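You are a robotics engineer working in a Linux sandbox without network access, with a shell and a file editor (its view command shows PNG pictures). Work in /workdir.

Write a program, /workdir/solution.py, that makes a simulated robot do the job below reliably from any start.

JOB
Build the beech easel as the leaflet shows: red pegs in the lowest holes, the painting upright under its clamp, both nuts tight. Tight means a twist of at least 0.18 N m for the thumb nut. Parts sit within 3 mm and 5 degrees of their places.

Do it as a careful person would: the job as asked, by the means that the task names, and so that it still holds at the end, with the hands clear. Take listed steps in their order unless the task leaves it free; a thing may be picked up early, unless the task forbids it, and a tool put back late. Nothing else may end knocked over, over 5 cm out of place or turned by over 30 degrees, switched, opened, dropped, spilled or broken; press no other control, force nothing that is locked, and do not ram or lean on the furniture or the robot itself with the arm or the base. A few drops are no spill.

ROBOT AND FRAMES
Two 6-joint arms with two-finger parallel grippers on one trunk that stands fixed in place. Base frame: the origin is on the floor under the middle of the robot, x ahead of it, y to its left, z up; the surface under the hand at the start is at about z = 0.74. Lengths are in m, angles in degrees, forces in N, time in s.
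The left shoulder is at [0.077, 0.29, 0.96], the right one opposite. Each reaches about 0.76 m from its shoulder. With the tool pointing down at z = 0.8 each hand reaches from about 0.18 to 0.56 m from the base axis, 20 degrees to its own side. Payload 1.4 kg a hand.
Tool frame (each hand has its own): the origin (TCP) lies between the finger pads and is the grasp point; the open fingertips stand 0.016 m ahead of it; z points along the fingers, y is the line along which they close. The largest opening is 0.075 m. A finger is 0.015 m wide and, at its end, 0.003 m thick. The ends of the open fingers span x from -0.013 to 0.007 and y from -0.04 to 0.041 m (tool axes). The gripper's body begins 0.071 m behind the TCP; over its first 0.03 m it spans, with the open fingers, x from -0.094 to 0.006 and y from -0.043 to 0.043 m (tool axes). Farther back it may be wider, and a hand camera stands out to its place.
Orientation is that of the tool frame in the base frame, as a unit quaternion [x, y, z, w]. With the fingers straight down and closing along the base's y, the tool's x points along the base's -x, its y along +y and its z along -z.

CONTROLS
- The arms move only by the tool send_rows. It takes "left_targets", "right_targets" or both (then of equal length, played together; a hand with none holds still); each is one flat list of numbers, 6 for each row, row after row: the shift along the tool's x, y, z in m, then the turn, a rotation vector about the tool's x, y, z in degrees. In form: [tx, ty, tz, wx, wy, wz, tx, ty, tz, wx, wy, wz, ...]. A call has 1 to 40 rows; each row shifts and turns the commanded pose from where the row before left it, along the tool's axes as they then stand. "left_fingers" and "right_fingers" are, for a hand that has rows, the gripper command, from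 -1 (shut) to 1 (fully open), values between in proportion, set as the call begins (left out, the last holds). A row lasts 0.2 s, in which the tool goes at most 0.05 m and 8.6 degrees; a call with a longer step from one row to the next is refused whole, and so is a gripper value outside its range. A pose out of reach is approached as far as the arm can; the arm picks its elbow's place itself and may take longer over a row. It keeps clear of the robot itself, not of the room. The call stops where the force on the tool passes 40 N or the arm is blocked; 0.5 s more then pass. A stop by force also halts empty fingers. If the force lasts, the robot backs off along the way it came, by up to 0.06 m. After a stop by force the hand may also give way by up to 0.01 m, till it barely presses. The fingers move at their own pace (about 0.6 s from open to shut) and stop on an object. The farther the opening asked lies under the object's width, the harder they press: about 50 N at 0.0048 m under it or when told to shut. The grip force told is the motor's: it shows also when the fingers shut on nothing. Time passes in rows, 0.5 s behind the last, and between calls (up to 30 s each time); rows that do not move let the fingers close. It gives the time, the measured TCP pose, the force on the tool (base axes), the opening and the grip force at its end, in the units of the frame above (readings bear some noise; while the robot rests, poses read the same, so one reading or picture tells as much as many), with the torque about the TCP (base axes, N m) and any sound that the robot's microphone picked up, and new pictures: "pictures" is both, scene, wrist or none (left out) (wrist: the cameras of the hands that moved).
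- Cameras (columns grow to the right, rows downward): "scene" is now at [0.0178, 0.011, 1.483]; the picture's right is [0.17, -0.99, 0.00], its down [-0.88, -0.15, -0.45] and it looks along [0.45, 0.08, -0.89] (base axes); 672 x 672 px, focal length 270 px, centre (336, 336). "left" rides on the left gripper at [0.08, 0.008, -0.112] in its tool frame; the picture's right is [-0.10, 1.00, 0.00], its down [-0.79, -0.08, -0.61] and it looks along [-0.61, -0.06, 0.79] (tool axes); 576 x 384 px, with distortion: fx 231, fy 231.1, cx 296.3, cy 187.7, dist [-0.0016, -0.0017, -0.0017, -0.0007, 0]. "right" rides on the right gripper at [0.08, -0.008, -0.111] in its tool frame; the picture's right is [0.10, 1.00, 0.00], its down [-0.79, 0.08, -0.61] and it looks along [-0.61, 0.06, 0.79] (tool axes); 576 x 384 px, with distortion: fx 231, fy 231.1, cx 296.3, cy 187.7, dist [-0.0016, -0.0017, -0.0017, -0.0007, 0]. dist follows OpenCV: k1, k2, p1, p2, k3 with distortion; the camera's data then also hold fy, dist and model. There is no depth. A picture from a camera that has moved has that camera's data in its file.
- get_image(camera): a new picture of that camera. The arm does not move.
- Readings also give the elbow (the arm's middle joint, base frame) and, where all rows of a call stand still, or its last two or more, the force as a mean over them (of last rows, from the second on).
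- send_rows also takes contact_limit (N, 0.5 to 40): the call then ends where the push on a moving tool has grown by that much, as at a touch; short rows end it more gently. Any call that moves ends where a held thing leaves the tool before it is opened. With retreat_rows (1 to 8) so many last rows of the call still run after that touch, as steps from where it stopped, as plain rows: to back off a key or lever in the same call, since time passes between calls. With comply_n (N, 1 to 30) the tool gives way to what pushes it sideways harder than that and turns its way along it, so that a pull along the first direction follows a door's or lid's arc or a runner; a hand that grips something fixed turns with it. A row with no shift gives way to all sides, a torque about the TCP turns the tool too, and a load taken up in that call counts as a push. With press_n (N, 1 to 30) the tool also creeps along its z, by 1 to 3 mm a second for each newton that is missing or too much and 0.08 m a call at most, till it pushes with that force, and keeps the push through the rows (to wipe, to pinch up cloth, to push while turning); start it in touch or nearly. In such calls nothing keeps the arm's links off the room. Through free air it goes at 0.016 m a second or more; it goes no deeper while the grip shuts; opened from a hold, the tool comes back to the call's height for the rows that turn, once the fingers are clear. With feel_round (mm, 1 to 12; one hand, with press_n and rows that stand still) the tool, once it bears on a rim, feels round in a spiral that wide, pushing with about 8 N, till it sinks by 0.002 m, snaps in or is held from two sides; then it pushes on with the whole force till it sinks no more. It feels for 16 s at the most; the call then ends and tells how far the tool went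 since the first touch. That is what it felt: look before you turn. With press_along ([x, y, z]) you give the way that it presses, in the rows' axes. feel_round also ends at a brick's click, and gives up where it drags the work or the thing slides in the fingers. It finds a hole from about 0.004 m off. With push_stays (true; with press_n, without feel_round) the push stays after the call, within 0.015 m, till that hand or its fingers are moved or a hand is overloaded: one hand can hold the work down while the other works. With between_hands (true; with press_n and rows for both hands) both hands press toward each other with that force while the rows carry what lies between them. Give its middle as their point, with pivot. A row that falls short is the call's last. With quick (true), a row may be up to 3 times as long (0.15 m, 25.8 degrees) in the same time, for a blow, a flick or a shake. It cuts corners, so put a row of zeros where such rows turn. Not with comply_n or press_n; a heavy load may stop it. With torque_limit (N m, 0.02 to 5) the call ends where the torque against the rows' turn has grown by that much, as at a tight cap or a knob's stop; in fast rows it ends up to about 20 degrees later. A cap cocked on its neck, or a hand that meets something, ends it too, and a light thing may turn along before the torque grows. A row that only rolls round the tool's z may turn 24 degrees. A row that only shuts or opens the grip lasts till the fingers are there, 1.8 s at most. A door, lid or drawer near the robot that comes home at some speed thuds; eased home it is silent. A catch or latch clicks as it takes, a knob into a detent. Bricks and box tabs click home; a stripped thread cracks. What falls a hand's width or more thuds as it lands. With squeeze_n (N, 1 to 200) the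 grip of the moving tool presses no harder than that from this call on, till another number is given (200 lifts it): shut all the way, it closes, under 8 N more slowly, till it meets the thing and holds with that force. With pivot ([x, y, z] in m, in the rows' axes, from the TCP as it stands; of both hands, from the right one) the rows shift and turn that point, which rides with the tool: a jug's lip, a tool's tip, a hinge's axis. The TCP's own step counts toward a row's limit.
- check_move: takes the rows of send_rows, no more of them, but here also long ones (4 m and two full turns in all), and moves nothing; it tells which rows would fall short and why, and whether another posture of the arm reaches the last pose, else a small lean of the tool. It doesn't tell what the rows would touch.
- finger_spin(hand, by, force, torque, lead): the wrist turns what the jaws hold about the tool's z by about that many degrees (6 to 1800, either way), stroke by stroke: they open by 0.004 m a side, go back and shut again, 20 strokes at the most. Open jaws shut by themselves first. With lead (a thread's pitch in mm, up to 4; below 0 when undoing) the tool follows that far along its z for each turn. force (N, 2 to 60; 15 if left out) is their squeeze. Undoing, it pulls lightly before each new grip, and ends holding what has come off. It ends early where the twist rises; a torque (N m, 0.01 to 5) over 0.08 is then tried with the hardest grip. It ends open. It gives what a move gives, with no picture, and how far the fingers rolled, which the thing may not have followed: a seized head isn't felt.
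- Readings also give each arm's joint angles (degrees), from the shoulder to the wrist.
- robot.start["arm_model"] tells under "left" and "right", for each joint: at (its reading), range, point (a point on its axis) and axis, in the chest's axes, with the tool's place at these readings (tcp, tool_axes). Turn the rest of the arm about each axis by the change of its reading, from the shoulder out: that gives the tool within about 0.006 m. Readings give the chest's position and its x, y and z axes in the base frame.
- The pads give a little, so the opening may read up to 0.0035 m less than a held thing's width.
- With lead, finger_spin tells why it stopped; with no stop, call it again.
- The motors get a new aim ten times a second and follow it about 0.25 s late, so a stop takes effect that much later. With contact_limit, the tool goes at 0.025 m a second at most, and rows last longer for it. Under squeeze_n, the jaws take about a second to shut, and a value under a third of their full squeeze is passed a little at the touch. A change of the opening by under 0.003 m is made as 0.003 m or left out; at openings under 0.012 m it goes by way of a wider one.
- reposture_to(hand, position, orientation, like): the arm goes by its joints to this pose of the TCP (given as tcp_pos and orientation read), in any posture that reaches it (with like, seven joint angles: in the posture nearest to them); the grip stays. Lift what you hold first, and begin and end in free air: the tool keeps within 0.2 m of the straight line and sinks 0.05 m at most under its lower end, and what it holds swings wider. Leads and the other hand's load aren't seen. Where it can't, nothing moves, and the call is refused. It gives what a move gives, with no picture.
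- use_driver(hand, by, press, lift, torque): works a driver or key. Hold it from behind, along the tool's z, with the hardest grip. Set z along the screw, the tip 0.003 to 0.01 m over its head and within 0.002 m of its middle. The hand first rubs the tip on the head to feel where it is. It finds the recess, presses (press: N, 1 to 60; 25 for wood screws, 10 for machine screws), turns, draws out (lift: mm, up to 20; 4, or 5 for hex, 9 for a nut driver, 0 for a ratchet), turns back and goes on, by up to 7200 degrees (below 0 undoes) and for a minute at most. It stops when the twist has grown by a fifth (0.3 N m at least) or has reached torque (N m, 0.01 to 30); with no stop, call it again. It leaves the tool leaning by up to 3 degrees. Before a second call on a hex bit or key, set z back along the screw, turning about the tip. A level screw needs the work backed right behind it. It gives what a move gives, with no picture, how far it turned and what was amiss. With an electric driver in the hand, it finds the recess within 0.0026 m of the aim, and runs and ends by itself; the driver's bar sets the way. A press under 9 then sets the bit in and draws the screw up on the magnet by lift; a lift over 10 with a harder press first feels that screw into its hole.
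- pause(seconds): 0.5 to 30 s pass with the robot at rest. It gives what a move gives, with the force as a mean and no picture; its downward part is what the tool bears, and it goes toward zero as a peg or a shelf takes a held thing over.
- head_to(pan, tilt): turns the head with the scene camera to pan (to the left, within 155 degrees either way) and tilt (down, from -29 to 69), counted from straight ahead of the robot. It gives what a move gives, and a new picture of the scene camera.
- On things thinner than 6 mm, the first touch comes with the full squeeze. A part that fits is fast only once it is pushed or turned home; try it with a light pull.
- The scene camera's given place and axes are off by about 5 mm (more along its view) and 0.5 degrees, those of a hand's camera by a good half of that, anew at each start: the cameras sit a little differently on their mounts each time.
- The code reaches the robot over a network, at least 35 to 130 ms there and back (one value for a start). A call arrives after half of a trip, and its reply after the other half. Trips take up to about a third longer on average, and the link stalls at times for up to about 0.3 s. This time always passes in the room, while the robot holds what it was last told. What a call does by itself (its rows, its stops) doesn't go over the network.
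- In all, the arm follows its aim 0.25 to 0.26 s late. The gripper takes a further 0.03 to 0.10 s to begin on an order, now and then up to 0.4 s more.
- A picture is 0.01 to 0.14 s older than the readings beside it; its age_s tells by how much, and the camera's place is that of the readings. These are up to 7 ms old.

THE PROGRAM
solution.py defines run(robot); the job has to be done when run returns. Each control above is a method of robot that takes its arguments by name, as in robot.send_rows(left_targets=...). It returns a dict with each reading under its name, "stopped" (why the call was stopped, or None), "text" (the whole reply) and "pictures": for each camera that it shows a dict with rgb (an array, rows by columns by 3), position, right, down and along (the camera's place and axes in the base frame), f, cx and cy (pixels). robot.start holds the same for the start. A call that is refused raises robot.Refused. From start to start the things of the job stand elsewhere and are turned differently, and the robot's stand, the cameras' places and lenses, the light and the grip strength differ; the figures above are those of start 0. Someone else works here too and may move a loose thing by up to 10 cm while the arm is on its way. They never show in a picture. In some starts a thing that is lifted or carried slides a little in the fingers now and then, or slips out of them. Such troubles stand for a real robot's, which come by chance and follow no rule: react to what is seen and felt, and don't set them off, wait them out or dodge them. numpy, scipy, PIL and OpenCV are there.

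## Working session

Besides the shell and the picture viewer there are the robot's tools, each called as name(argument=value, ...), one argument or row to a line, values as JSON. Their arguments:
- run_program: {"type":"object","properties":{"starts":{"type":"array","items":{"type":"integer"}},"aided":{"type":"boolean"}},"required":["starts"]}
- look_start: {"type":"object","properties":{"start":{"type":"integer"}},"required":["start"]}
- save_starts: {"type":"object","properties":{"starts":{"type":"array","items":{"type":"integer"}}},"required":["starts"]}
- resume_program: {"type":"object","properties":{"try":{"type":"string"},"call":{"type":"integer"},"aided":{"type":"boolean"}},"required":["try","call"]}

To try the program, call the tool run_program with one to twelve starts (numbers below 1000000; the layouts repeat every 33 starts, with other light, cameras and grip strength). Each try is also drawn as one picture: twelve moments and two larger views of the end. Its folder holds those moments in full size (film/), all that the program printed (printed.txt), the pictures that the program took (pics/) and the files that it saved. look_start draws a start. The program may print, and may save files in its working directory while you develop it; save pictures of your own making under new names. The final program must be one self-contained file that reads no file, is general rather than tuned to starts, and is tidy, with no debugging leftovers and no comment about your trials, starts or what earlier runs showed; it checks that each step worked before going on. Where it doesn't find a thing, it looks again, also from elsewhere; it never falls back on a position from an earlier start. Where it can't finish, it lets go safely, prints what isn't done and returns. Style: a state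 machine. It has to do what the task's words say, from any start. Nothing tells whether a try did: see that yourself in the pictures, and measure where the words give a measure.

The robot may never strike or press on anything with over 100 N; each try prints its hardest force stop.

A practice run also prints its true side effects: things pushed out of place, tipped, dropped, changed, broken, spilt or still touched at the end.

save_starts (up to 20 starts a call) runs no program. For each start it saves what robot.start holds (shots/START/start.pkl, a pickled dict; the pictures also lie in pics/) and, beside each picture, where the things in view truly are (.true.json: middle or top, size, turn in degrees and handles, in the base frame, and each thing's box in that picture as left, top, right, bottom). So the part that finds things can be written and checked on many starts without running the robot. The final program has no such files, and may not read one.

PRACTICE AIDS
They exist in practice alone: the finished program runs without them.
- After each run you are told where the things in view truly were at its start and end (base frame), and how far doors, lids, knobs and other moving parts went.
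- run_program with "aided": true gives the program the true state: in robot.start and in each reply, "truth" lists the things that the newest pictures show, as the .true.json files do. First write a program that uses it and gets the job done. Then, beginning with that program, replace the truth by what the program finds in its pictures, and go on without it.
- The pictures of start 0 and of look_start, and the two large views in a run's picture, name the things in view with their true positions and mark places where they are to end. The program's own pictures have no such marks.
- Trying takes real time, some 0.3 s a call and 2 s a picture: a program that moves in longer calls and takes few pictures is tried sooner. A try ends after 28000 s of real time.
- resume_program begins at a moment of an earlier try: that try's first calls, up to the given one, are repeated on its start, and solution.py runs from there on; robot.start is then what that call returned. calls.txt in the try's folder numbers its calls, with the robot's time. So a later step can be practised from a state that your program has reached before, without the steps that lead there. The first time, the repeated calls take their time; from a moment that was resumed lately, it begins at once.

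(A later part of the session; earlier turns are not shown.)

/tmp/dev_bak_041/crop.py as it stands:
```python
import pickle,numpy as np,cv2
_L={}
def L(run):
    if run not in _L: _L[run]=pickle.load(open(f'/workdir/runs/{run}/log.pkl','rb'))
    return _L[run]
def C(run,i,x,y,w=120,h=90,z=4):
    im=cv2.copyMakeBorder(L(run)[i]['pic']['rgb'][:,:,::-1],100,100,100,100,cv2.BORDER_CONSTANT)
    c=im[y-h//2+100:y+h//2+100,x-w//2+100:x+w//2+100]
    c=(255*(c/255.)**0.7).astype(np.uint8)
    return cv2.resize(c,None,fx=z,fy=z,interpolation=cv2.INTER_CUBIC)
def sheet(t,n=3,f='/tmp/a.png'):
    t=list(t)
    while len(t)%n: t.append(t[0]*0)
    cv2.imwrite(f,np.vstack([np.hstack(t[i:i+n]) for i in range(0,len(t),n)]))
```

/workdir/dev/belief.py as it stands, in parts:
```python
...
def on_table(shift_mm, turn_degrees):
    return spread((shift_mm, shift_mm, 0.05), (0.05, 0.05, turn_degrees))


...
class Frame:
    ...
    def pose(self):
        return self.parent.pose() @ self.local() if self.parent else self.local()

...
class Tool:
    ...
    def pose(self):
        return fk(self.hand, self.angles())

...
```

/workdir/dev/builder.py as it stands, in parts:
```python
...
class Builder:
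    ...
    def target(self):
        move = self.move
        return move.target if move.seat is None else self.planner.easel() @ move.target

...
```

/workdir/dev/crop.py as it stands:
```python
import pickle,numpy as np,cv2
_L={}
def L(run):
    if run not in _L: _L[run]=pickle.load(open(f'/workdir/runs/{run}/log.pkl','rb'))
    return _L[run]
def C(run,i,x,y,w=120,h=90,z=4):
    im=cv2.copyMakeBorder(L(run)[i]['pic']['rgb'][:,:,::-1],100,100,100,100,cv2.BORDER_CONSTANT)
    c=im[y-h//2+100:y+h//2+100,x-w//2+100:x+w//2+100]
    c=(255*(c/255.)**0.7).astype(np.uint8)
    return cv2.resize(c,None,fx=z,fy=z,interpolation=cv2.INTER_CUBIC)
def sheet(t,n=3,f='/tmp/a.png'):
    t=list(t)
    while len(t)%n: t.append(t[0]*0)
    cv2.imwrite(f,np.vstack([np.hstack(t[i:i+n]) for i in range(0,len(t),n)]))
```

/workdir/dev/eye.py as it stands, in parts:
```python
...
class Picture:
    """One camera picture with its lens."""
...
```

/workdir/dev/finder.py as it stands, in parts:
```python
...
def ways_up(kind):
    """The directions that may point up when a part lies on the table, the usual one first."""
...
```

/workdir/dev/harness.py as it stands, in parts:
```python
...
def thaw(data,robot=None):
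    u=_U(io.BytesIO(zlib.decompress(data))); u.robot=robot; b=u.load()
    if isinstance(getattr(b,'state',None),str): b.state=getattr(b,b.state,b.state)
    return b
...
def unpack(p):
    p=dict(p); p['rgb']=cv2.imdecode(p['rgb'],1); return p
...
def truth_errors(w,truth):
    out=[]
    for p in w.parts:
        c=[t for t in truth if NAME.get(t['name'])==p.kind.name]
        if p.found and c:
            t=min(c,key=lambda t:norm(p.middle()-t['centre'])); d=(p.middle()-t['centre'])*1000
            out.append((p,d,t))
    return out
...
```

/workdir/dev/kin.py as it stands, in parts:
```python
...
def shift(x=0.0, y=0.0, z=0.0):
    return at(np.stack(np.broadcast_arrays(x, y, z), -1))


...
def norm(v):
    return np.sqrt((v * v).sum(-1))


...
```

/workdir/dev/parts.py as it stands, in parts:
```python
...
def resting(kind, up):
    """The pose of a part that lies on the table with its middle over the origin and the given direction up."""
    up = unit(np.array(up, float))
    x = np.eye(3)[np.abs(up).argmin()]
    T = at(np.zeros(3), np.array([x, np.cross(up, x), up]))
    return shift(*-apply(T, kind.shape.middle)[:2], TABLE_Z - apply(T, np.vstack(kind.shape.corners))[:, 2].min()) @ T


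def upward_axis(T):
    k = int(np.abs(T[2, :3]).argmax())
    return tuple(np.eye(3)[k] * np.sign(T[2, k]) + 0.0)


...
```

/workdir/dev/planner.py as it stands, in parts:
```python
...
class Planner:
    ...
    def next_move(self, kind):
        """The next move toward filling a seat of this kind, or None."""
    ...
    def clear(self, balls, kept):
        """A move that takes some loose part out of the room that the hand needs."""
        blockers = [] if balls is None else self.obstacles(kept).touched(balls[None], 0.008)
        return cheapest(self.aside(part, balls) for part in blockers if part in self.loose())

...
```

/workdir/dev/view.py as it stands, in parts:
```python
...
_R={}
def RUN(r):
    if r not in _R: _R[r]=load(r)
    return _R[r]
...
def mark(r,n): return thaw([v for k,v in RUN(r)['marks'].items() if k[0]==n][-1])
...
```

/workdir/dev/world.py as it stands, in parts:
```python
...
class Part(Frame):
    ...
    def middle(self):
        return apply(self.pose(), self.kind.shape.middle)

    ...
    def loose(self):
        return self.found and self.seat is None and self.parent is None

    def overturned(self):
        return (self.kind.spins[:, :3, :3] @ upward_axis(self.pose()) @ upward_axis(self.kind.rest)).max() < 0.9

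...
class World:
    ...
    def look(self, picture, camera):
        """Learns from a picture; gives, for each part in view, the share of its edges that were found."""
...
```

```bash
cd /workdir/dev; cat harness.py world.py
```

```text
import pickle,copyreg,os,time,zlib,traceback,base64,io
np.set_printoptions(precision=2,suppress=True,linewidth=200)
def _kind(n): return KINDS[n]
class _P(pickle.Pickler):
    def persistent_id(s,o):
        if isinstance(o,Kind): return ('k',o.name)
        if isinstance(o,Proxy): return ('r',)
        if isinstance(o,dict) and 'pictures' in o: return ('n',None)
        if isinstance(o,type) and globals().get(o.__name__) is o: return ('c',o.__name__)
        if type(o).__name__=='method': return ('m',o.__name__)
    def reducer_override(s,o):
        t=type(o)
        if globals().get(t.__name__) is t and not isinstance(o,type) and t.__module__==Kind.__module__ and hasattr(o,'__dict__'):
            return object.__new__,(t,),o.__dict__
        return NotImplemented
class _U(pickle.Unpickler):
    robot=None
    def persistent_load(s,p):
        return KINDS[p[1]] if p[0]=='k' else s.robot if p[0]=='r' else globals().get(p[1],Dev) if p[0]=='c' else p[1]
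def freeze(b):
    f=io.BytesIO(); _P(f).dump(b); return zlib.compress(f.getvalue(),1)
def thaw(data,robot=None):
    u=_U(io.BytesIO(zlib.decompress(data))); u.robot=robot; b=u.load()
    if isinstance(getattr(b,'state',None),str): b.state=getattr(b,b.state,b.state)
    return b
def pack(p):
    p=dict(p); p['rgb']=cv2.imencode('.png',np.ascontiguousarray(p['rgb'][:,:,:3]))[1]; return p
def unpack(p):
    p=dict(p); p['rgb']=cv2.imdecode(p['rgb'],1); return p
WALL={}
class Proxy:
    def __init__(s,robot,n=0): s.r,s.n,s.start,s.Refused,s.log,s.last,s.truth=robot,n,robot.start,robot.Refused,[],robot.start,robot.start.get('truth')
    def __getattr__(s,name):
        def f(**kw):
            s.n+=1; t0=time.time()
            try: r=getattr(s.r,name)(**kw); k='pic' if r.get('pictures') else 'call'; WALL[k]=WALL.get(k,0)+time.time()-t0
            except s.Refused as e:
                print('  REFUSED',name,e); raise
            if 'time_s' in r and 'left_wrist_force' in r: s.last=r
            if r.get('truth'): s.truth=r['truth']
            s.log.append((s.n,name,kw,{k:v for k,v in r.items() if k!='pictures'}))
            x=extra(r)
            if x: print('  #%d'%s.n,x)
            return r
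        return f
def extra(r):
    return ' | '.join(l for l in r['text'].split('\n') if l and not l.startswith(('stops so far','time_s','left_','right_','left joints','right joints','chest','head pan','picture','truth','taken')))[:600]
def vec(t): return '%s mm %s deg'%((t[:3]*1000).round(1),np.degrees(t[3:]).round(1))
def truth_errors(w,truth):
    out=[]
    for p in w.parts:
        c=[t for t in truth if NAME.get(t['name'])==p.kind.name]
        if p.found and c:
            t=min(c,key=lambda t:norm(p.middle()-t['centre'])); d=(p.middle()-t['centre'])*1000
            out.append((p,d,t))
    return out
def rel_err(w,p,truth):
    E={q:t for q,d,t in truth_errors(w,truth)}
    if p not in E or w.sill not in E: return None
    S=w.sill.pose(); d=(E[w.sill]['yaw']-heading(S[:3,0])+90)%180-90; d=np.sign(d)*max(abs(d)-0.5,0)
    true=(np.array(E[p]['centre'])-E[w.sill]['centre'])@(S@rz(d))[:3,:3]
    return ((p.middle()-w.sill.middle())@S[:3,:3]-true)*1000
class Dev(Builder):
    STOP=None; TROUBLES=99; MAXCALLS=900; MAXTIME=1200
    def run(self):
        import sys
        R=self.arms.robot; n0,t0=R.n,time.time(); steps=0; OUT[:]=[open('log.stream','wb')]; screen=sys.stdout; sys.stdout=open('out.txt','w')
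        try:
            while self.state:
                m=self.move
                print('#%d %.0fs %s %s'%(R.n,R.last['time_s'],self.state.__name__,'' if m is None or self.state.__name__=='choose' else '%s %s seat %s'%(m.part.kind.name,m.hand,m.seat)))
                keep('marks',(R.n,self.state.__name__),freeze(self)); steps+=1
                if self.STOP and self.STOP(): break
                if R.n-n0>self.MAXCALLS or time.time()-t0>self.MAXTIME or steps>self.MOST_STEPS: print('CAP'); break
                self.step()
                if self.troubles>self.TROUBLES: break
        except Exception: traceback.print_exc(file=__import__('sys').stdout)
        print('WALL %.0f cpu %.0f'%(time.time()-t0,time.process_time()),{k:int(v) for k,v in WALL.items()})
        try: self.verdict()
        except Exception: traceback.print_exc(file=__import__('sys').stdout)
        for l in R.log: keep('log',None,l)
        OUT[0].close(); sys.stdout.close(); sys.stdout=screen
        print(*[l[:300] for l in open('out.txt').read().split('\n') if l.startswith(('Trouble','VERDICT','WALL','CAP','Done','Not done','Traceback'))][-8:],sep='\n')
    def step(self):
        f=self.state
        def g():
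            try: return f()
            except Trouble: raise
            except Exception: traceback.print_exc(file=__import__('sys').stdout); raise
        self.state=g; super().step()
    def look(self,reply,camera,*a,**k):
        R=self.arms.robot
        if KEEP: keep('looks',None,(R.n,camera,freeze(self),pack(reply['pictures'][camera]),reply.get('truth')))
        pic=super().look(reply,camera,*a,**k); m=self.move; s=LAST[0]
        e=''
        if m and reply.get('truth'):
            E={p:d for p,d,t in truth_errors(self.world,reply['truth'])}; w=self.world
            if m.part in E and w.sill in E and w.sill.seat is not None and m.part is not w.sill: e='err %s sill %s'%(rel_err(w,m.part,reply['truth']).round(1),E[w.sill].round(0))
        print('  %s#%d'%('look' if not m or camera==m.hand else 'eye2',R.n),' '.join('%s:%.2f'%(p.kind.name[:4],v) for p,v in s.items() if v<0.4 or m and p is m.part),e)
        return pic
    def tell(self,r,late):
        h=self.move.hand; t=r[h+'_wrist_torque'][2]
        if not late or t>0.12: print('   turn #%d h=%.1f turned %.0f late %d T %.2f F %s'%(self.arms.robot.n,self.height(),self.move.turned,late,t,r[h+'_wrist_force']))
    def verdict(self):
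        R=self.arms.robot; T=R.get_image(camera='scene').get('truth')
        if not T: return
        S=[t for t in T if t['name']=='easel sill']
        if not S or self.world.sill.seat is None: return
        yaw=S[0]['yaw']; yaw+=180*(math.cos(math.radians(yaw-heading(self.world.sill.pose()[:3,0])))<0)
        E=at(np.array(S[0]['centre'])*[1,1,0]+UP*TABLE_Z)@rz(yaw); out=[]
        for t in T:
            k=KINDS.get(NAME.get(t['name']))
            if k is None or k.name=='sill': continue
            d=min((apply(inv(E),t['centre'])-apply(s,k.shape.middle) for s in k.seats),key=norm)*1000
            if norm(d)<40: out.append('%s %s%s'%(k.name[:4],','.join('%.0f'%v for v in d).replace('-0','0'),' t%d'%t['tilt'] if 1<t.get('tilt',0)<40 else ''))
        print('VERDICT',' | '.join(out))
    def note(self,easel,corner,step):
        m=self.move; R=self.arms.robot; t=np.degrees(Rotation.from_matrix((inv(easel)@m.part.pose()@inv(m.target))[:3,:3]).as_rotvec())
        f=lambda v:' '.join('%.1f'%x for x in v).replace('.0','')
        print('   #%d r%d'%(R.n,m.tried[-1]),(f(step.offset)+' / '+f(step.tilt)) if step else 'SEEN h=%.1f'%self.height(),' at',f(self.offset(easel,corner)),'/',f(t),' F',' '.join('%.0f'%x for x in easel[:3,:3].T@R.last[m.hand+'_wrist_force']))
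_settle=Arms.settle
def settle(self,hand,pose,tolerance,point=None,*a,**k):
    t=self.world.tools[hand]; p=pose[:3,3] if point is None else point; out=[]; f=self.follow
    def err(): return (tolerance@twist(SAME,inv(at(p))@pose@inv(t.pose())@at(p)))
    out.append(err()); n=self.robot.n
    def g(*a,**kk): r=f(*a,**kk); out.append(err()); return r
    self.follow=g
    try: r=_settle(self,hand,pose,tolerance,point,*a,**k)
    finally: del self.follow
    if point is None: print('  settle',' '.join('%.1f'%norm(e) for e in out),out[-1].round(1))
    return r
Arms.settle=settle
_wipe=Arms.wipe
def wipe(self,hand,way,point,press,along,arrived):
    t=self.world.tools[hand]; P=inv(t.pose())@at(point); out=[]
    def note():
        d=((t.pose()@P)[:3,3]-point)*1000; F=np.array(self.robot.last[hand+'_wrist_force']); out.append('%.1f,%.1f(%.0f,%.0f)'%(d@along,d[2],-F@along,F[2]))
    def arr(): note(); return arrived()
    _wipe(self,hand,way,point,press,along,arr); note(); print('      wipe',' '.join(out))
Arms.wipe=wipe
OUT=[]; KEEP=True
def keep(kind,key,value): pickle.dump((kind,key,value),OUT[0])
def load(r):
    d=f'/workdir/runs/{r}/'
    if os.path.exists(d+'log.pkl'): return pickle.load(open(d+'log.pkl','rb'))
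    out=dict(marks={},looks=[],log=[]); f=open(d+'log.stream','rb')
    while f.peek(1):
        kind,key,value=pickle.load(f)
        if key is None: out[kind].append(value)
        else: out[kind][key]=value
    return out
_wl=World.look
def wlook(self,picture,camera):
    s=_wl(self,picture,camera); LAST[:]=[s]; return s
World.look=wlook; LAST=[{}]
_find=Finder.find
def find(self,picture,camera):
    lost=self.lost(); r=_find(self,picture,camera)
    print('  find',camera,' '.join('%s%s'%(p.kind.name[:4],':%.2f%s'%(p.quality,'' if len(lost)>6 else '@%s up%s'%(p.middle()[:2],np.array(upward_axis(p.pose()),int))) if p.found else ':LOST') for p in lost))
    return r
Finder.find=find
RESUME=None
def launch(robot,cls):
    if RESUME:
        n,data=RESUME; b=thaw(base64.b64decode(data),Proxy(robot,n)); b.__class__=cls; b.state=getattr(b,b.state.__name__)
        b.troubles=0; b.__dict__.setdefault('route',[])
        if not hasattr(b,'finder'):
            b.finder=Finder(b.world); b.world.table=np.minimum(np.minimum(MAP[...,0]-0.245,0.7-MAP[...,0]),0.56-np.abs(MAP[...,1]))
        for k,v in getattr(cls,'NEW',{}).items(): b.__dict__.setdefault(k,v)
    else: b=cls(Proxy(robot))
    b.run()

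# ---------------------------------------------------------------- the world as believed

CELL = 0.0025
MAP = np.stack(np.broadcast_arrays(np.arange(0.1, 1.0, CELL)[:, None], np.arange(-0.8, 0.8, CELL), TABLE_Z), -1)


def read_pose(reply, hand):
    return at(reply[hand + '_tcp_pos'], Rotation.from_quat(reply[hand + '_orientation']).as_matrix())


def read_angles(reply, hand):
    """The six joint readings, with their rounding evened out by the read pose."""
    q = np.array(reply[hand + '_joint angles'])[[0, 1, 3, 4, 5, 6]]
    T, J = fk(hand, q), joint_twists(hand, q)
    J = np.vstack([T[:3, :3].T @ (J[:3] + np.cross(J[3:].T, T[:3, 3]).T), T[:3, :3].T @ J[3:]])
    weight = np.repeat([3.5, 0.9], 3)
    wanted = np.r_[twist(T, read_pose(reply, hand)) * weight, np.zeros(6)]
    return q + np.degrees(np.linalg.lstsq(np.vstack([J * weight[:, None], np.eye(6)]), wanted, rcond=None)[0])


class Part(Frame):
    """One part: loose on the table, in a hand or built in, once it has been found."""

    def __init__(self, belief, kind):
        super().__init__(belief)
        self.kind, self.found, self.seat, self.moves, self.upset = kind, False, None, 0, False

    def lay(self, T, doubt):
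        self.found, self.seat = True, None
        self.fix(None, T, doubt, apply(T, self.kind.shape.middle))

    def middle(self):
        return apply(self.pose(), self.kind.shape.middle)

    def play(self):
        """How far the part may be shifted unnoticed: in the fingers, on the table or in its seat."""
        if isinstance(self.parent, Tool):
            return spread((3, self.kind.give, 3), (self.kind.give, 5, self.kind.give))
        return spread(1.5, 2) if self.parent else on_table(5, 0 if self.kind.round else 3)

    def loose(self):
        return self.found and self.seat is None and self.parent is None

    def overturned(self):
        return (self.kind.spins[:, :3, :3] @ upward_axis(self.pose()) @ upward_axis(self.kind.rest)).max() < 0.9

    def lose(self):
        """Notes that the part has got away, and may have tumbled."""
        self.lay(self.pose(), on_table(20, 20))
        self.found, self.upset = False, True


class World:
    def __init__(self, start):
        self.belief = Belief()
        self.tools = {hand: Tool(self.belief, hand, read_angles(start, hand)) for hand in HANDS}
        self.opening = {hand: start[hand + '_opening'] for hand in HANDS}
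        self.cameras = {'scene': Frame(self.belief)}
        for hand in HANDS:
            mount = inv(read_pose(start, hand)) @ Picture(start['pictures'][hand]).read_pose
            self.cameras[hand] = Frame(self.belief).fix(self.tools[hand], mount, spread(2.2, 0.3))
        self.parts = [Part(self.belief, kind) for kind in KINDS.values() for _ in kind.seats]
        self.sill = self.parts[0]
        self.furniture, self.support = Obstacles(), {}
        self.table = np.minimum(0.15 - np.abs(MAP[..., 0] - 0.48), 0.45 - np.abs(MAP[..., 1]))

    def table_room(self, points):
        """How far points lie within the edges of the table's free top."""
        cells = np.clip(np.rint((points - MAP[0, 0])[..., :2] / CELL), 0, np.subtract(self.table.shape, 1)).astype(int)
        return self.table[cells[..., 0], cells[..., 1]]

    def read(self, reply):
        for hand in HANDS:
            self.tools[hand].moved(read_angles(reply, hand))
            self.opening[hand] = reply[hand + '_opening']

    def aim_head(self, picture):
        self.cameras['scene'].fix(None, picture.read_pose, spread(5, 0.5))

    def jolt(self, drift):
        """Notes that the easel has been dragged by about so much, and that its joints may have given."""
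        drift = drift * [1, 1, 0]
        self.sill.nominal, self.sill.pivot = at(drift) @ self.sill.nominal, self.sill.pivot + drift
        self.sill.stir(on_table(2, 1.2))
        for part in self.parts[1:]:
            if part.seat is not None:
                self.belief.fade(part.slots, 0.7, 0.7 * part.kind.play)

    def swivel(self, point, degrees):
        """Notes that the easel may have turned by about so much round an upright axis through a point."""
        turn = np.zeros(len(self.belief.mean))
        turn[self.sill.slots] = np.r_[np.cross(UP, self.sill.pose()[:3, 3] - point), UP] * math.radians(degrees)
        self.belief.covariance = self.belief.covariance + np.outer(turn, turn)
        self.jolt(np.zeros(3))

    def free(self, part):
        """Whether a part lies by itself, so that someone may have moved it."""
        return part.loose() or part is self.sill and part.parent is None and all(p.seat is None for p in self.parts[1:])

    def held(self, hand):
        return next((part for part in self.parts if part.found and part.parent is self.tools[hand]), None)

    def scenery(self):
        things = [(TABLE, shift(z=TABLE_Z), None)]
        things += [(part.kind.shape, part.pose(), part) for part in self.parts if part.found]
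        for hand, tool in self.tools.items():
            T, pad = tool.pose(), shift(y=self.opening[hand] / 2)
            things += [(FINGER, T @ pad, tool), (FINGER, T @ MIRROR @ pad, tool), (PALM, T, None)]
        return things

    def fit(self, picture, camera, chosen, loosened=()):
        """Fits the chosen frames, allowing that some (frame, times its play) have been shifted."""
        covariance = self.belief.covariance
        for frame, scale in loosened:
            frame.stir(scale * frame.play())
        fit = Fit(picture, self.cameras[camera], self.scenery, chosen)
        self.belief.covariance = covariance
        return fit

    def look(self, picture, camera):
        """Learns from a picture; gives, for each part in view, the share of its edges that were found."""
        chosen = [part for part in self.parts if part.found]
        fit, loosened = self.fit(picture, camera, chosen), []
        if camera in HANDS and fit.total() < 0.65 * sum(fit.seen.values()):
            other = self.fit(picture, camera, chosen, [(self.tools[camera], 1)])
            if other.total() > 1.2 * fit.total() + 3:
                fit, loosened = other, [(self.tools[camera], 1)]
        edge_on = [part for part in chosen if part.kind.name == 'painting' and part.parent is self.cameras[camera].parent is not None]
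        for part, scale in itertools.product([part for part in chosen if part not in edge_on], (1, 3.5)):
            watched = scale == 1 and (part.parent and part.seat is None or part is self.sill)
            if fit.seen[part] > 8 and fit.support[part] < (0.93 if watched else 0.5 if scale == 1 or not part.loose() else 0):
                other = self.fit(picture, camera, chosen, loosened + [(part, scale)])
                gain = other.total() - fit.total() - 0.5 * max(other.surprise() - fit.surprise(), 0)
                if gain > 2 + 0.04 * scale * fit.seen[part] and other.support[part] > 0.4:
                    fit, loosened = other, loosened + [(part, scale)]
        support = {part: fit.support[part] for part in chosen if fit.seen[part] > 8}
        if min(support.values(), default=1) < 0.25:
            fit = self.fit(picture, camera, [part for part in chosen if support.get(part, 1) >= 0.25], loosened)
        fit.accept()
        self.support = support
        return support
```

```bash
cd /workdir/dev; (time python3 t_plan.py 5:1 8:1) 2>&1 | tail -8; cat > /tmp/t.py <<'EOF'
from view import *
import time
b=mark('041_start2',163) if any(k[0]==163 for k in RUN('041_start2')['marks']) else None
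ks=[k for k in RUN('041_start2')['marks'] if k[0]>=163][:12]; print(ks)
EOF
PYTHONPATH=. python3 /tmp/t.py
```

```text
5 site [ 0.26 -0.13] 170.0 18+40s 24 (diL) (nuR) siR0 foR1 (foR) foR0 diR4 (upL) upR7 (upL) upR6 (peL) peR2 (peL) peL4 leR7 (paL) paR1 clR0 (heL) heR0 nuR1 nuR2 cuR1
8 site [ 0.25 -0.11] 170.0 15+45s 25 (foR) (diR) (nuR) siR1 foR0 (foL) foR0 diR2 (upL)[8s] upR6 (upL) upR6 peL4 (peR) peR2 leR7 (paL) paR1 (clR) clR0 (heL) heR0 nuR1 nuR1 cuR1

real	1m59.293s
user	1m42.441s
sys	0m14.505sTraceback (most recent call last):
  File "/tmp/t.py", line 1, in <module>
    from view import *
  File "/workdir/dev/view.py", line 2, in <module>
    from lib import *
  File "/workdir/dev/lib.py", line 5, in <module>
    exec(compile(open(f'/workdir/dev/{_f}.py').read(),f'/workdir/dev/{_f}.py','exec'))
    ~~~~^^^^^^^^^^^^^^^^^^^^^^^^^^^^^^^^^^^^^^^^^^^^^^^^^^^^^^^^^^^^^^^^^^^^^^^^^^^^^^
  File "/workdir/dev/head.py", line 8, in <module>
    import cv2
ModuleNotFoundError: No module named 'cv2'
```

```bash
cd /workdir/dev; cat > t_tip.py <<'EOF'
from view import *
import time
M=RUN('041_start2')['marks']
ks=[k for k in M if k[0]>=163][:12]; print(ks)
k=[k for k in M if k[0]>=163 and k[1]=='choose'][0]
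b=thaw(M[k]); w=b.world; P=b.planner
def say(m):
    if m is None: return None
    return m.part.kind.name,m.hand,round(float(m.cost),1),'tipped',m.tipped,'seat',m.seat,'target z',round(m.target[2,3]-TABLE_Z,3),'up',m.target[2,:3].round(2),'tool z',(m.target@m.grasp.poses)[:3,2].round(2),'pick z',(m.part.pose()@m.swing@m.grasp.poses)[:3,2].round(2)
print([(p.kind.name,upward_axis(p.pose())) for p in w.parts if p.found and p.loose() and p.overturned()])
t=time.time(); print(say(P.next_move(KINDS['foot'])),time.time()-t)
for name in ('nut','cup','sill','upright','dipper rail','ledge','clamp','head rail','peg','painting','foot'):
    kind=KINDS[name]; p=next(p for p in w.parts if p.kind is kind and (p.loose() or name=='sill')); old=p.pose(); seat=p.seat
    for up in ways_up(kind):
        p.lay(shift(0.42,0.05)@rz(30)@resting(kind,up),on_table(1,1))
        others=[q for q in w.parts if q is not p and q.loose() and norm(q.middle()-p.middle())<0.17]
        for q in others: q.found=False
        if p.overturned():
            t=time.time()
            try: r=say(P.tip(p))
            except Trouble as e: r=e
            print(name,up,r,'%.1fs'%(time.time()-t),flush=True)
        else: print(name,up,'fine')
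        for q in others: q.found=True
    p.lay(old,on_table(1,1)); p.seat=seat
EOF
python3 t_tip.py
```

```text
[(163, 'approach'), (166, 'take'), (170, 'lay'), (172, 'release'), (175, 'choose'), (175, 'approach'), (177, 'take'), (182, 'lay'), (184, 'release'), (187, 'choose'), (187, 'approach'), (189, 'take')]
[('foot', (np.float64(1.0), np.float64(0.0), np.float64(0.0)))]
('foot', 'right', 4.8, 'tipped', True, 'seat', None, 'target z', np.float64(0.013), 'up', array([0.47, 0.  , 0.88]), 'tool z', array([ 0.83, -0.32, -0.46]), 'pick z', array([ 0.09, -0.15, -0.98])) 1.4710254669189453
nut (0, 0, 1) fine
nut (0, 1, 0) ('nut', 'right', 1.3, 'tipped', True, 'seat', None, 'target z', np.float64(0.002), 'up', array([0., 0., 1.]), 'tool z', array([ 0.49,  0.59, -0.64]), 'pick z', array([-0.32,  0.56, -0.77])) 0.9s
nut (0, 0, -1) ('nut', 'left', 1.3, 'tipped', True, 'seat', None, 'target z', np.float64(0.019), 'up', array([ 0.  ,  0.98, -0.17]), 'tool z', array([ 0.66, -0.38, -0.64]), 'pick z', array([ 0.43,  0.25, -0.87])) 1.5s
nut (0, 0.69, 0.72) fine
cup (0, 0, 1) fine
cup (0, 1, 0) ('cup', 'right', 1.1, 'tipped', True, 'seat', None, 'target z', np.float64(0.002), 'up', array([0., 0., 1.]), 'tool z', array([ 0.71, -0.41, -0.57]), 'pick z', array([-0.29,  0.5 , -0.82])) 1.1s
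sill (np.float64(0.0), np.float64(0.0), np.float64(1.0)) fine
sill (np.float64(0.0), np.float64(0.0), np.float64(-1.0)) ('sill', 'right', 3.2, 'tipped', True, 'seat', None, 'target z', np.float64(0.033), 'up', array([ 0.  ,  0.88, -0.47]), 'tool z', array([ 0.61,  0.65, -0.45]), 'pick z', array([ 0.22,  0.13, -0.97])) 0.9s
sill (np.float64(0.0), np.float64(1.0), np.float64(0.0)) ('sill', 'left', 2.9, 'tipped', True, 'seat', None, 'target z', np.float64(0.014), 'up', array([0.  , 0.47, 0.88]), 'tool z', array([ 0.79,  0.4 , -0.45]), 'pick z', array([ 0.22,  0.13, -0.97])) 0.9s
upright (np.float64(0.0), np.float64(-1.0), np.float64(0.0)) fine
upright (np.float64(1.0), np.float64(0.0), np.float64(0.0)) ('upright', 'right', 4.2, 'tipped', True, 'seat', None, 'target z', np.float64(0.022), 'up', array([ 0.47, -0.88,  0.  ]), 'tool z', array([ 0.  ,  0.88, -0.47]), 'pick z', array([ 0.,  0., -1.])) 1.2s
dipper rail (np.float64(0.0), np.float64(0.0), np.float64(1.0)) fine
dipper rail (np.float64(0.0), np.float64(0.0), np.float64(-1.0)) ('dipper rail', 'right', 2.0, 'tipped', True, 'seat', None, 'target z', np.float64(0.056), 'up', array([0., 1., 0.]), 'tool z', array([0., 1., 0.]), 'pick z', array([ 0.,  0., -1.])) 1.6s
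dipper rail (np.float64(0.0), np.float64(1.0), np.float64(0.0)) ('dipper rail', 'right', 2.6, 'tipped', True, 'seat', None, 'target z', np.float64(0.027), 'up', array([0.  , 0.47, 0.88]), 'tool z', array([ 0.87, -0.15, -0.47]), 'pick z', array([ 0.,  0., -1.])) 0.7s
dipper rail (np.float64(0.0), np.float64(-1.0), np.float64(0.0)) ('dipper rail', 'left', 5.0, 'tipped', True, 'seat', None, 'target z', np.float64(0.011), 'up', array([ 0.  , -0.47,  0.88]), 'tool z', array([ 0.79, -0.4 , -0.45]), 'pick z', array([ 0.22,  0.13, -0.97])) 0.6s
ledge (np.float64(0.0), np.float64(0.0), np.float64(1.0)) fine
ledge (np.float64(0.0), np.float64(0.0), np.float64(-1.0)) ('ledge', 'right', 3.1, 'tipped', True, 'seat', None, 'target z', np.float64(0.051), 'up', array([ 0.  ,  0.88, -0.47]), 'tool z', array([ 0.89,  0.02, -0.46]), 'pick z', array([ 0.15,  0.09, -0.98])) 1.6s
ledge (np.float64(0.0), np.float64(1.0), np.float64(0.0)) ('ledge', 'left', 1.8, 'tipped', True, 'seat', None, 'target z', np.float64(0.02), 'up', array([0.  , 0.47, 0.88]), 'tool z', array([ 0.76, -0.44, -0.47]), 'pick z', array([ 0.,  0., -1.])) 1.1s
ledge (np.float64(0.0), np.float64(-1.0), np.float64(0.0)) None 0.2s
clamp (np.float64(0.0), np.float64(0.0), np.float64(1.0)) fine
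clamp (np.float64(0.0), np.float64(0.0), np.float64(-1.0)) ('clamp', 'left', 3.7, 'tipped', True, 'seat', None, 'target z', np.float64(0.033), 'up', array([ 0.  , -0.88, -0.47]), 'tool z', array([ 0.79,  0.4 , -0.45]), 'pick z', array([-0.22, -0.13, -0.97])) 1.4s
clamp (np.float64(0.0), np.float64(1.0), np.float64(0.0)) ('clamp', 'right', 2.9, 'tipped', True, 'seat', None, 'target z', np.float64(0.02), 'up', array([0.  , 0.47, 0.88]), 'tool z', array([ 0.26,  0.89, -0.36]), 'pick z', array([ 0.56,  0.32, -0.77])) 0.4s
clamp (np.float64(0.0), np.float64(-1.0), np.float64(0.0)) ('clamp', 'right', 2.9, 'tipped', True, 'seat', None, 'target z', np.float64(0.01), 'up', array([ 0.  , -0.47,  0.88]), 'tool z', array([ 0.06,  0.93, -0.36]), 'pick z', array([ 0.56,  0.32, -0.77])) 0.4s
head rail (np.float64(0.0), np.float64(0.0), np.float64(1.0)) fine
head rail (np.float64(0.0), np.float64(0.0), np.float64(-1.0)) ('head rail', 'left', 3.7, 'tipped', True, 'seat', None, 'target z', np.float64(0.023), 'up', array([ 0.  ,  0.88, -0.47]), 'tool z', array([ 0.79,  0.4 , -0.45]), 'pick z', array([ 0.22,  0.13, -0.97])) 1.0s
head rail (np.float64(0.0), np.float64(1.0), np.float64(0.0)) ('head rail', 'left', 3.7, 'tipped', True, 'seat', None, 'target z', np.float64(0.013), 'up', array([0.  , 0.47, 0.88]), 'tool z', array([ 0.79,  0.4 , -0.45]), 'pick z', array([ 0.22,  0.13, -0.97])) 1.0s
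peg (np.float64(0.0), np.float64(0.0), np.float64(1.0)) fine
peg (np.float64(0.0), np.float64(1.0), np.float64(0.0)) ('peg', 'right', 1.7, 'tipped', True, 'seat', None, 'target z', np.float64(0.017), 'up', array([0.  , 0.47, 0.88]), 'tool z', array([-0.27,  0.74, -0.62]), 'pick z', array([-0.09,  0.15, -0.98])) 0.8s
peg (np.float64(0.0), np.float64(-1.0), np.float64(0.0)) ('peg', 'left', 1.7, 'tipped', True, 'seat', None, 'target z', np.float64(0.016), 'up', array([ 0.  , -0.47,  0.88]), 'tool z', array([ 0.76,  0.44, -0.47]), 'pick z', array([ 0.,  0., -1.])) 1.0s
painting (np.float64(0.0), np.float64(0.0), np.float64(1.0)) fine
painting (np.float64(0.0), np.float64(0.0), np.float64(-1.0)) ('painting', 'left', 4.6, 'tipped', True, 'seat', None, 'target z', np.float64(0.061), 'up', array([ 0.  ,  0.88, -0.47]), 'tool z', array([ 0.88,  0.11, -0.45]), 'pick z', array([ 0.22,  0.13, -0.97])) 0.5s
painting (np.float64(0.0), np.float64(1.0), np.float64(0.0)) None 0.1s
painting (np.float64(0.0), np.float64(-1.0), np.float64(0.0)) None 0.1s
foot (np.float64(0.0), np.float64(0.0), np.float64(1.0)) fine
foot (np.float64(0.0), np.float64(0.0), np.float64(-1.0)) ('foot', 'right', 3.1, 'tipped', True, 'seat', None, 'target z', np.float64(0.031), 'up', array([ 0.88,  0.  , -0.47]), 'tool z', array([ 0.87, -0.2 , -0.45]), 'pick z', array([-0.13,  0.22, -0.97])) 1.3s
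foot (np.float64(1.0), np.float64(0.0), np.float64(0.0)) ('foot', 'left', 3.8, 'tipped', True, 'seat', None, 'target z', np.float64(0.013), 'up', array([0.47, 0.  , 0.88]), 'tool z', array([ 0.61, -0.65, -0.45]), 'pick z', array([ 0.22,  0.13, -0.97])) 0.9s
foot (np.float64(-1.0), np.float64(0.0), np.float64(0.0)) ('foot', 'left', 3.8, 'tipped', True, 'seat', None, 'target z', np.float64(0.013), 'up', array([-0.47,  0.  ,  0.88]), 'tool z', array([ 0.79,  0.4 , -0.45]), 'pick z', array([ 0.22,  0.13, -0.97])) 0.8s
```

```bash
cd /workdir/dev; cat arms.py; cat > t_cup.py <<'EOF'
from view import *
for r in ['041_start8','041_start5','041_start2']:
  try: L=RUN(r)['looks']
  except Exception as e: print(e); continue
  out=[]
  for n,cam,st,pic,truth in L[::3]:
    if not truth: continue
    b=thaw(st); w=b.world; cup=w.parts[-1]
    if not cup.found or cam=='scene': continue
    if norm(w.cameras[cam].pose()[:3,3]-cup.middle())>0.3: continue
    s=w.look(Picture(unpack(pic)),cam)
    if cup in s:
        e=[d for p,d,t in truth_errors(w,truth) if p is cup]
        out.append('#%d %.2f %s'%(n,s[cup],e[0].round(0) if e else ''))
    if len(out)>12: break
  print(r,*out)
  _R.clear() if '_R' in dir() else None
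EOF
python3 t_cup.py
```

```text
# ---------------------------------------------------------------- moving the arms
# Moves are planned in true joint angles. The aim that is sent leads each joint by what its friction holds it back.

def eased(count):
    share = np.arange(1, count + 1) / count
    return share - 0.8 * np.sin(2 * math.pi * share) / (2 * math.pi)


def within(axes, shift_mm, turn_degrees):
    """A tolerance along and about the axes of a pose."""
    return np.kron(np.eye(2), axes[:3, :3].T) / spread(shift_mm, turn_degrees)[:, None]


class Arms:
    ROW = np.array([0.046, 8.0])
    SAG = np.array([0.0, -0.13, -0.17, 0.0, 0.0, 0.0])
    SCATTER = np.array([0.11, 0.28, 0.24, 0.11, 0.08, 0.08])
    LEAST_STEP = np.array([0.18, 0.5, 0.4, 0.13, 0.11, 0.11])
    STIFFNESS = np.array([50.0, 60.0, 80.0, 20.0, 10.0, 10.0])

    def __init__(self, robot, world):
        self.robot, self.world = robot, world
        self.aim = {hand: world.tools[hand].readings for hand in HANDS}
        self.learned = {hand: np.zeros((2, 6)) for hand in HANDS}

    def call(self, control, **arguments):
        try:
            reply = getattr(self.robot, control)(**arguments)
        except self.robot.Refused as refusal:
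            raise Trouble(f'{control} was refused: {refusal}') from refusal
        self.world.read(reply)
        return reply

    def readings(self, hand):
        return self.world.tools[hand].readings

    def send(self, hand, aims, opening=None, pictures='none', **options):
        """Plays aims (in the readings' angles) as rows and gives the last reply."""
        poses = [fk(hand, self.aim[hand])]
        for aim in np.clip(aims, LIMITS[:, 0] + 0.7, LIMITS[:, 1] - 0.7):
            for count in itertools.count(1):
                P = fk(hand, np.linspace(self.aim[hand], aim, count + 1))
                if (np.transpose(gap(P[:-1], P[1:])) <= self.ROW).all():
                    break
            poses += list(P[1:])
            self.aim[hand] = aim
        rows = twist(np.array(poses[:-1]), np.array(poses[1:])) * np.repeat([1, math.degrees(1)], 3)
        if opening is not None:
            options[hand + '_fingers'] = float(np.clip(2 * opening / FULL_OPENING - 1, -1, 1))
        for first in range(0, len(rows), 40):
            options[hand + '_targets'] = np.round(rows[first:first + 40], 9).ravel().tolist()
            reply = self.call('send_rows', pictures=pictures if first + 40 >= len(rows) else 'none', **options)
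            if reply['stopped'] or 'out of reach' in reply['text']:
                self.aim[hand] = self.readings(hand)
                raise Trouble(f'the {hand} arm stopped: {reply["stopped"] or "out of reach"}')
        return reply

    @staticmethod
    def friction(q):
        return np.array([0.5, 1.15 + 0.96 * math.sin(math.radians(q[1])), 1.05, 1.22, 1.14, 0.82])

    def lead(self, hand, way):
        """The aims that take the joints through true angles; where they end, and which way each moved last."""
        way = np.asarray(way) - self.world.tools[hand].offset()
        if not np.isfinite(way).all():
            raise Trouble(f'the {hand} arm cannot reach there')
        place, sense, aims = self.readings(hand), np.zeros(6, int), []
        self.learned[hand] *= math.exp(-norm(way[-1] - place) / 80)
        for q in way:
            moves = np.abs(q - place) > 0.1
            sense, place = np.where(moves, np.sign(q - place).astype(int), sense), np.where(moves, q, place)
            aims.append(place + self.SAG + sense * (self.friction(q) + self.learned[hand][sense.clip(0), range(6)]))
        return aims, place, sense

    def follow(self, hand, way, rest=2, learn=True, **options):
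        """Goes through true joint angles, one set a row, and rests there."""
        start, learned, (aims, place, sense) = self.readings(hand), self.learned[hand], self.lead(hand, way)
        reply = self.send(hand, aims + [aims[-1]] * rest + [place + self.SAG], **options)
        if learn:
            short = sense * (place - self.readings(hand))
            learned[sense.clip(0), range(6)] += np.where(np.abs(self.readings(hand) - start) > 0.15, 0.6, 0.4) * short
            np.clip(learned, -0.5 * self.friction(place), 0.8 * self.friction(place), out=learned)
        return reply

    def levers(self, hand, point):
        """What one degree of each joint does at a point that rides with the tool, as twists (6x6)."""
        J = joint_twists(hand, self.world.tools[hand].angles())
        J[:3] += np.cross(J[3:].T, point).T
        return J * math.radians(1)

    def nudge(self, hand, pose, tolerance, point):
        """The small move of a few joints that best brings the tool to a pose, or None if there is no gain.

        The tolerance is a matrix that turns an error (a twist about the point, in the base's axes) into a cost.
        """
        tool = self.world.tools[hand]
        J = tolerance @ self.levers(hand, point)
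        wanted = tolerance @ twist(SAME, inv(at(point)) @ pose @ inv(tool.pose()) @ at(point))
        options = [(wanted @ wanted - 1.0, None)]
        for count in range(1, 7):
            for joints in map(list, itertools.combinations(range(6), count)):
                change = np.zeros(6)
                change[joints] = np.linalg.lstsq(J[:, joints], wanted, rcond=None)[0]
                change = np.sign(change) * np.maximum(np.abs(change), self.LEAST_STEP)
                cost = np.square(J @ change - wanted).sum() + np.square(J * self.SCATTER)[:, joints].sum()
                options.append((cost, change))
        return min(options, key=lambda option: option[0])[1]

    def settle(self, hand, pose, tolerance, point=None, tries=4, **options):
        """Nudges the tool toward a pose until it is near enough, or so many times."""
        tool = self.world.tools[hand]
        for _ in range(tries):
            if gap(tool.pose(), pose)[1] > 3.5:
                self.glide(hand, pose, stride=0.003, swing=1.2, learn=False, **options)
                continue
            change = self.nudge(hand, pose, tolerance, pose[:3, 3] if point is None else point)
            if change is None:
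                break
            count = math.ceil(np.abs(change).max() / 0.8)
            self.follow(hand, tool.angles() + np.outer(steps(0, count, 1)[1:] / count, change), rest=3, **options)

    def dip(self, hand, point, depth, **options):
        """Lowers a point that rides with the tool by turning the shoulder alone."""
        change = np.eye(6)[1] * -depth / self.levers(hand, point)[2, 1]
        way = self.world.tools[hand].angles() + np.outer(steps(0, 1, 0.2)[1:], change)
        return self.follow(hand, way, rest=3, learn=False, **options)

    def glide(self, hand, *poses, stride=0.02, swing=6.0, **options):
        """Goes straight through true tool poses."""
        ends = (self.world.tools[hand].pose(),) + poses
        return self.follow(hand, ik(hand, np.vstack([line(A, B, stride, swing) for A, B in zip(ends, ends[1:])])), **options)

    def beyond(self, hand, q, force, point=None):
        """By how much the joints have to aim beyond their places to push with a force at a point or the TCP."""
        point = fk(hand, q)[:3, 3] if point is None else point
        return np.degrees(np.r_[force, np.cross(point, force)] @ joint_twists(hand, q) / self.STIFFNESS)

    def lean(self, hand, pose, point, force, **options):
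        """Goes straight to a pose and on by as much as it takes to push with a force at a point."""
        tool = self.world.tools[hand]
        way = ik(hand, line(tool.pose(), pose, min(max(gap(tool.pose(), pose)[0] / 4, 0.001), 0.005), 1.0))
        return self.follow(hand, way + self.beyond(hand, tool.angles(), force, point) * eased(len(way))[:, None], learn=False, **options)

    def wipe(self, hand, way, point, press, along, beyond_goal):
        """Goes a way while bearing on a rim, then pushes along it ever harder until the point is at its goal.

        If the point has not dropped by then, the shoulder sinks while the other joints keep pushing.
        """
        q, down = way[-1], -np.sign(self.levers(hand, point)[2, 1])
        bearing = self.beyond(hand, q, -press * UP, point)
        self.send(hand, self.lead(hand, way)[0] + bearing * np.minimum(np.arange(len(way)) / 4, 1)[:, None])
        for _ in range(9):
            if beyond_goal() @ along > -0.5 * MM:
                break
            self.send(hand, [self.aim[hand] + self.beyond(hand, q, 0.8 * along, point)])
        if beyond_goal()[2] > -2.5 * MM:
            sunk = self.readings(hand) + self.SAG + bearing + down * (self.friction(q) + 0.2)
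            self.send(hand, np.linspace(self.aim[hand], np.where(np.arange(6) == 1, sunk, self.aim[hand]), 4)[1:])

    def travel(self, hand, space, goal, **options):
        """Goes round the obstacles to true joint angles."""
        tool = self.world.tools[hand]
        path = space.path(tool.angles(), goal, tool.offset()) if np.isfinite(goal).all() else None
        if path is None:
            raise Trouble(f'no free way for the {hand} arm')
        way = []
        for a, b in zip(path, path[1:]):
            P = fk(hand, np.linspace(a, b, 11))
            length = np.sum(gap(P[:-1], P[1:]), axis=1) / self.ROW
            way += list(a + (b - a) * eased(int(1.8 * length.max()) + 2)[:, None])
        return self.follow(hand, way, **options)

    def relax(self, hand, **options):
        """Stops pushing: the aim comes back to where the joints are."""
        return self.send(hand, np.linspace(self.aim[hand], self.readings(hand) + self.SAG, 4)[1:], **options)

    def grip(self, hand, opening, **options):
        return self.send(hand, [self.aim[hand]] * 2, opening, **options)

    def rebase(self, hand):
        """Makes the aim exactly known again, unless the arms are too close together for that."""
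        aim = self.readings(hand) + self.SAG
        T = fk(hand, aim)
        with contextlib.suppress(Trouble):
            self.call('reposture_to', hand=hand, position=T[:3, 3].tolist(),
                      orientation=Rotation.from_matrix(T[:3, :3]).as_quat().tolist(), like=np.insert(aim, 2, 0).tolist())
            self.aim[hand] = aim
041_start8 #78 0.54 [1. 3. 0.] #100 0.56 [1. 3. 0.] #109 0.41 [0. 4. 0.] #149 0.25 [-0.  4.  0.] #162 0.31 [0. 4. 0.] #190 0.03 [-1.  5.  0.] #210 0.02 [-0.  5.  0.] #227 0.02 [-0.  5.  0.] #236 0.08 [-1.  5. -0.] #244 0.43 [-1.  5.  0.] #279 0.07 [-1.  5. -0.] #286 0.61 [-2.  6. -0.] #311 0.09 [-1.  5. -0.]
[Errno 2] No such file or directory: '/workdir/runs/041_start5/log.stream'
041_start2 #40 0.42 [10.  1. -0.] #69 0.23 [10.  0. -0.] #75 0.24 [11.  0.  0.] #81 0.44 [ 9. -1. -3.]
```

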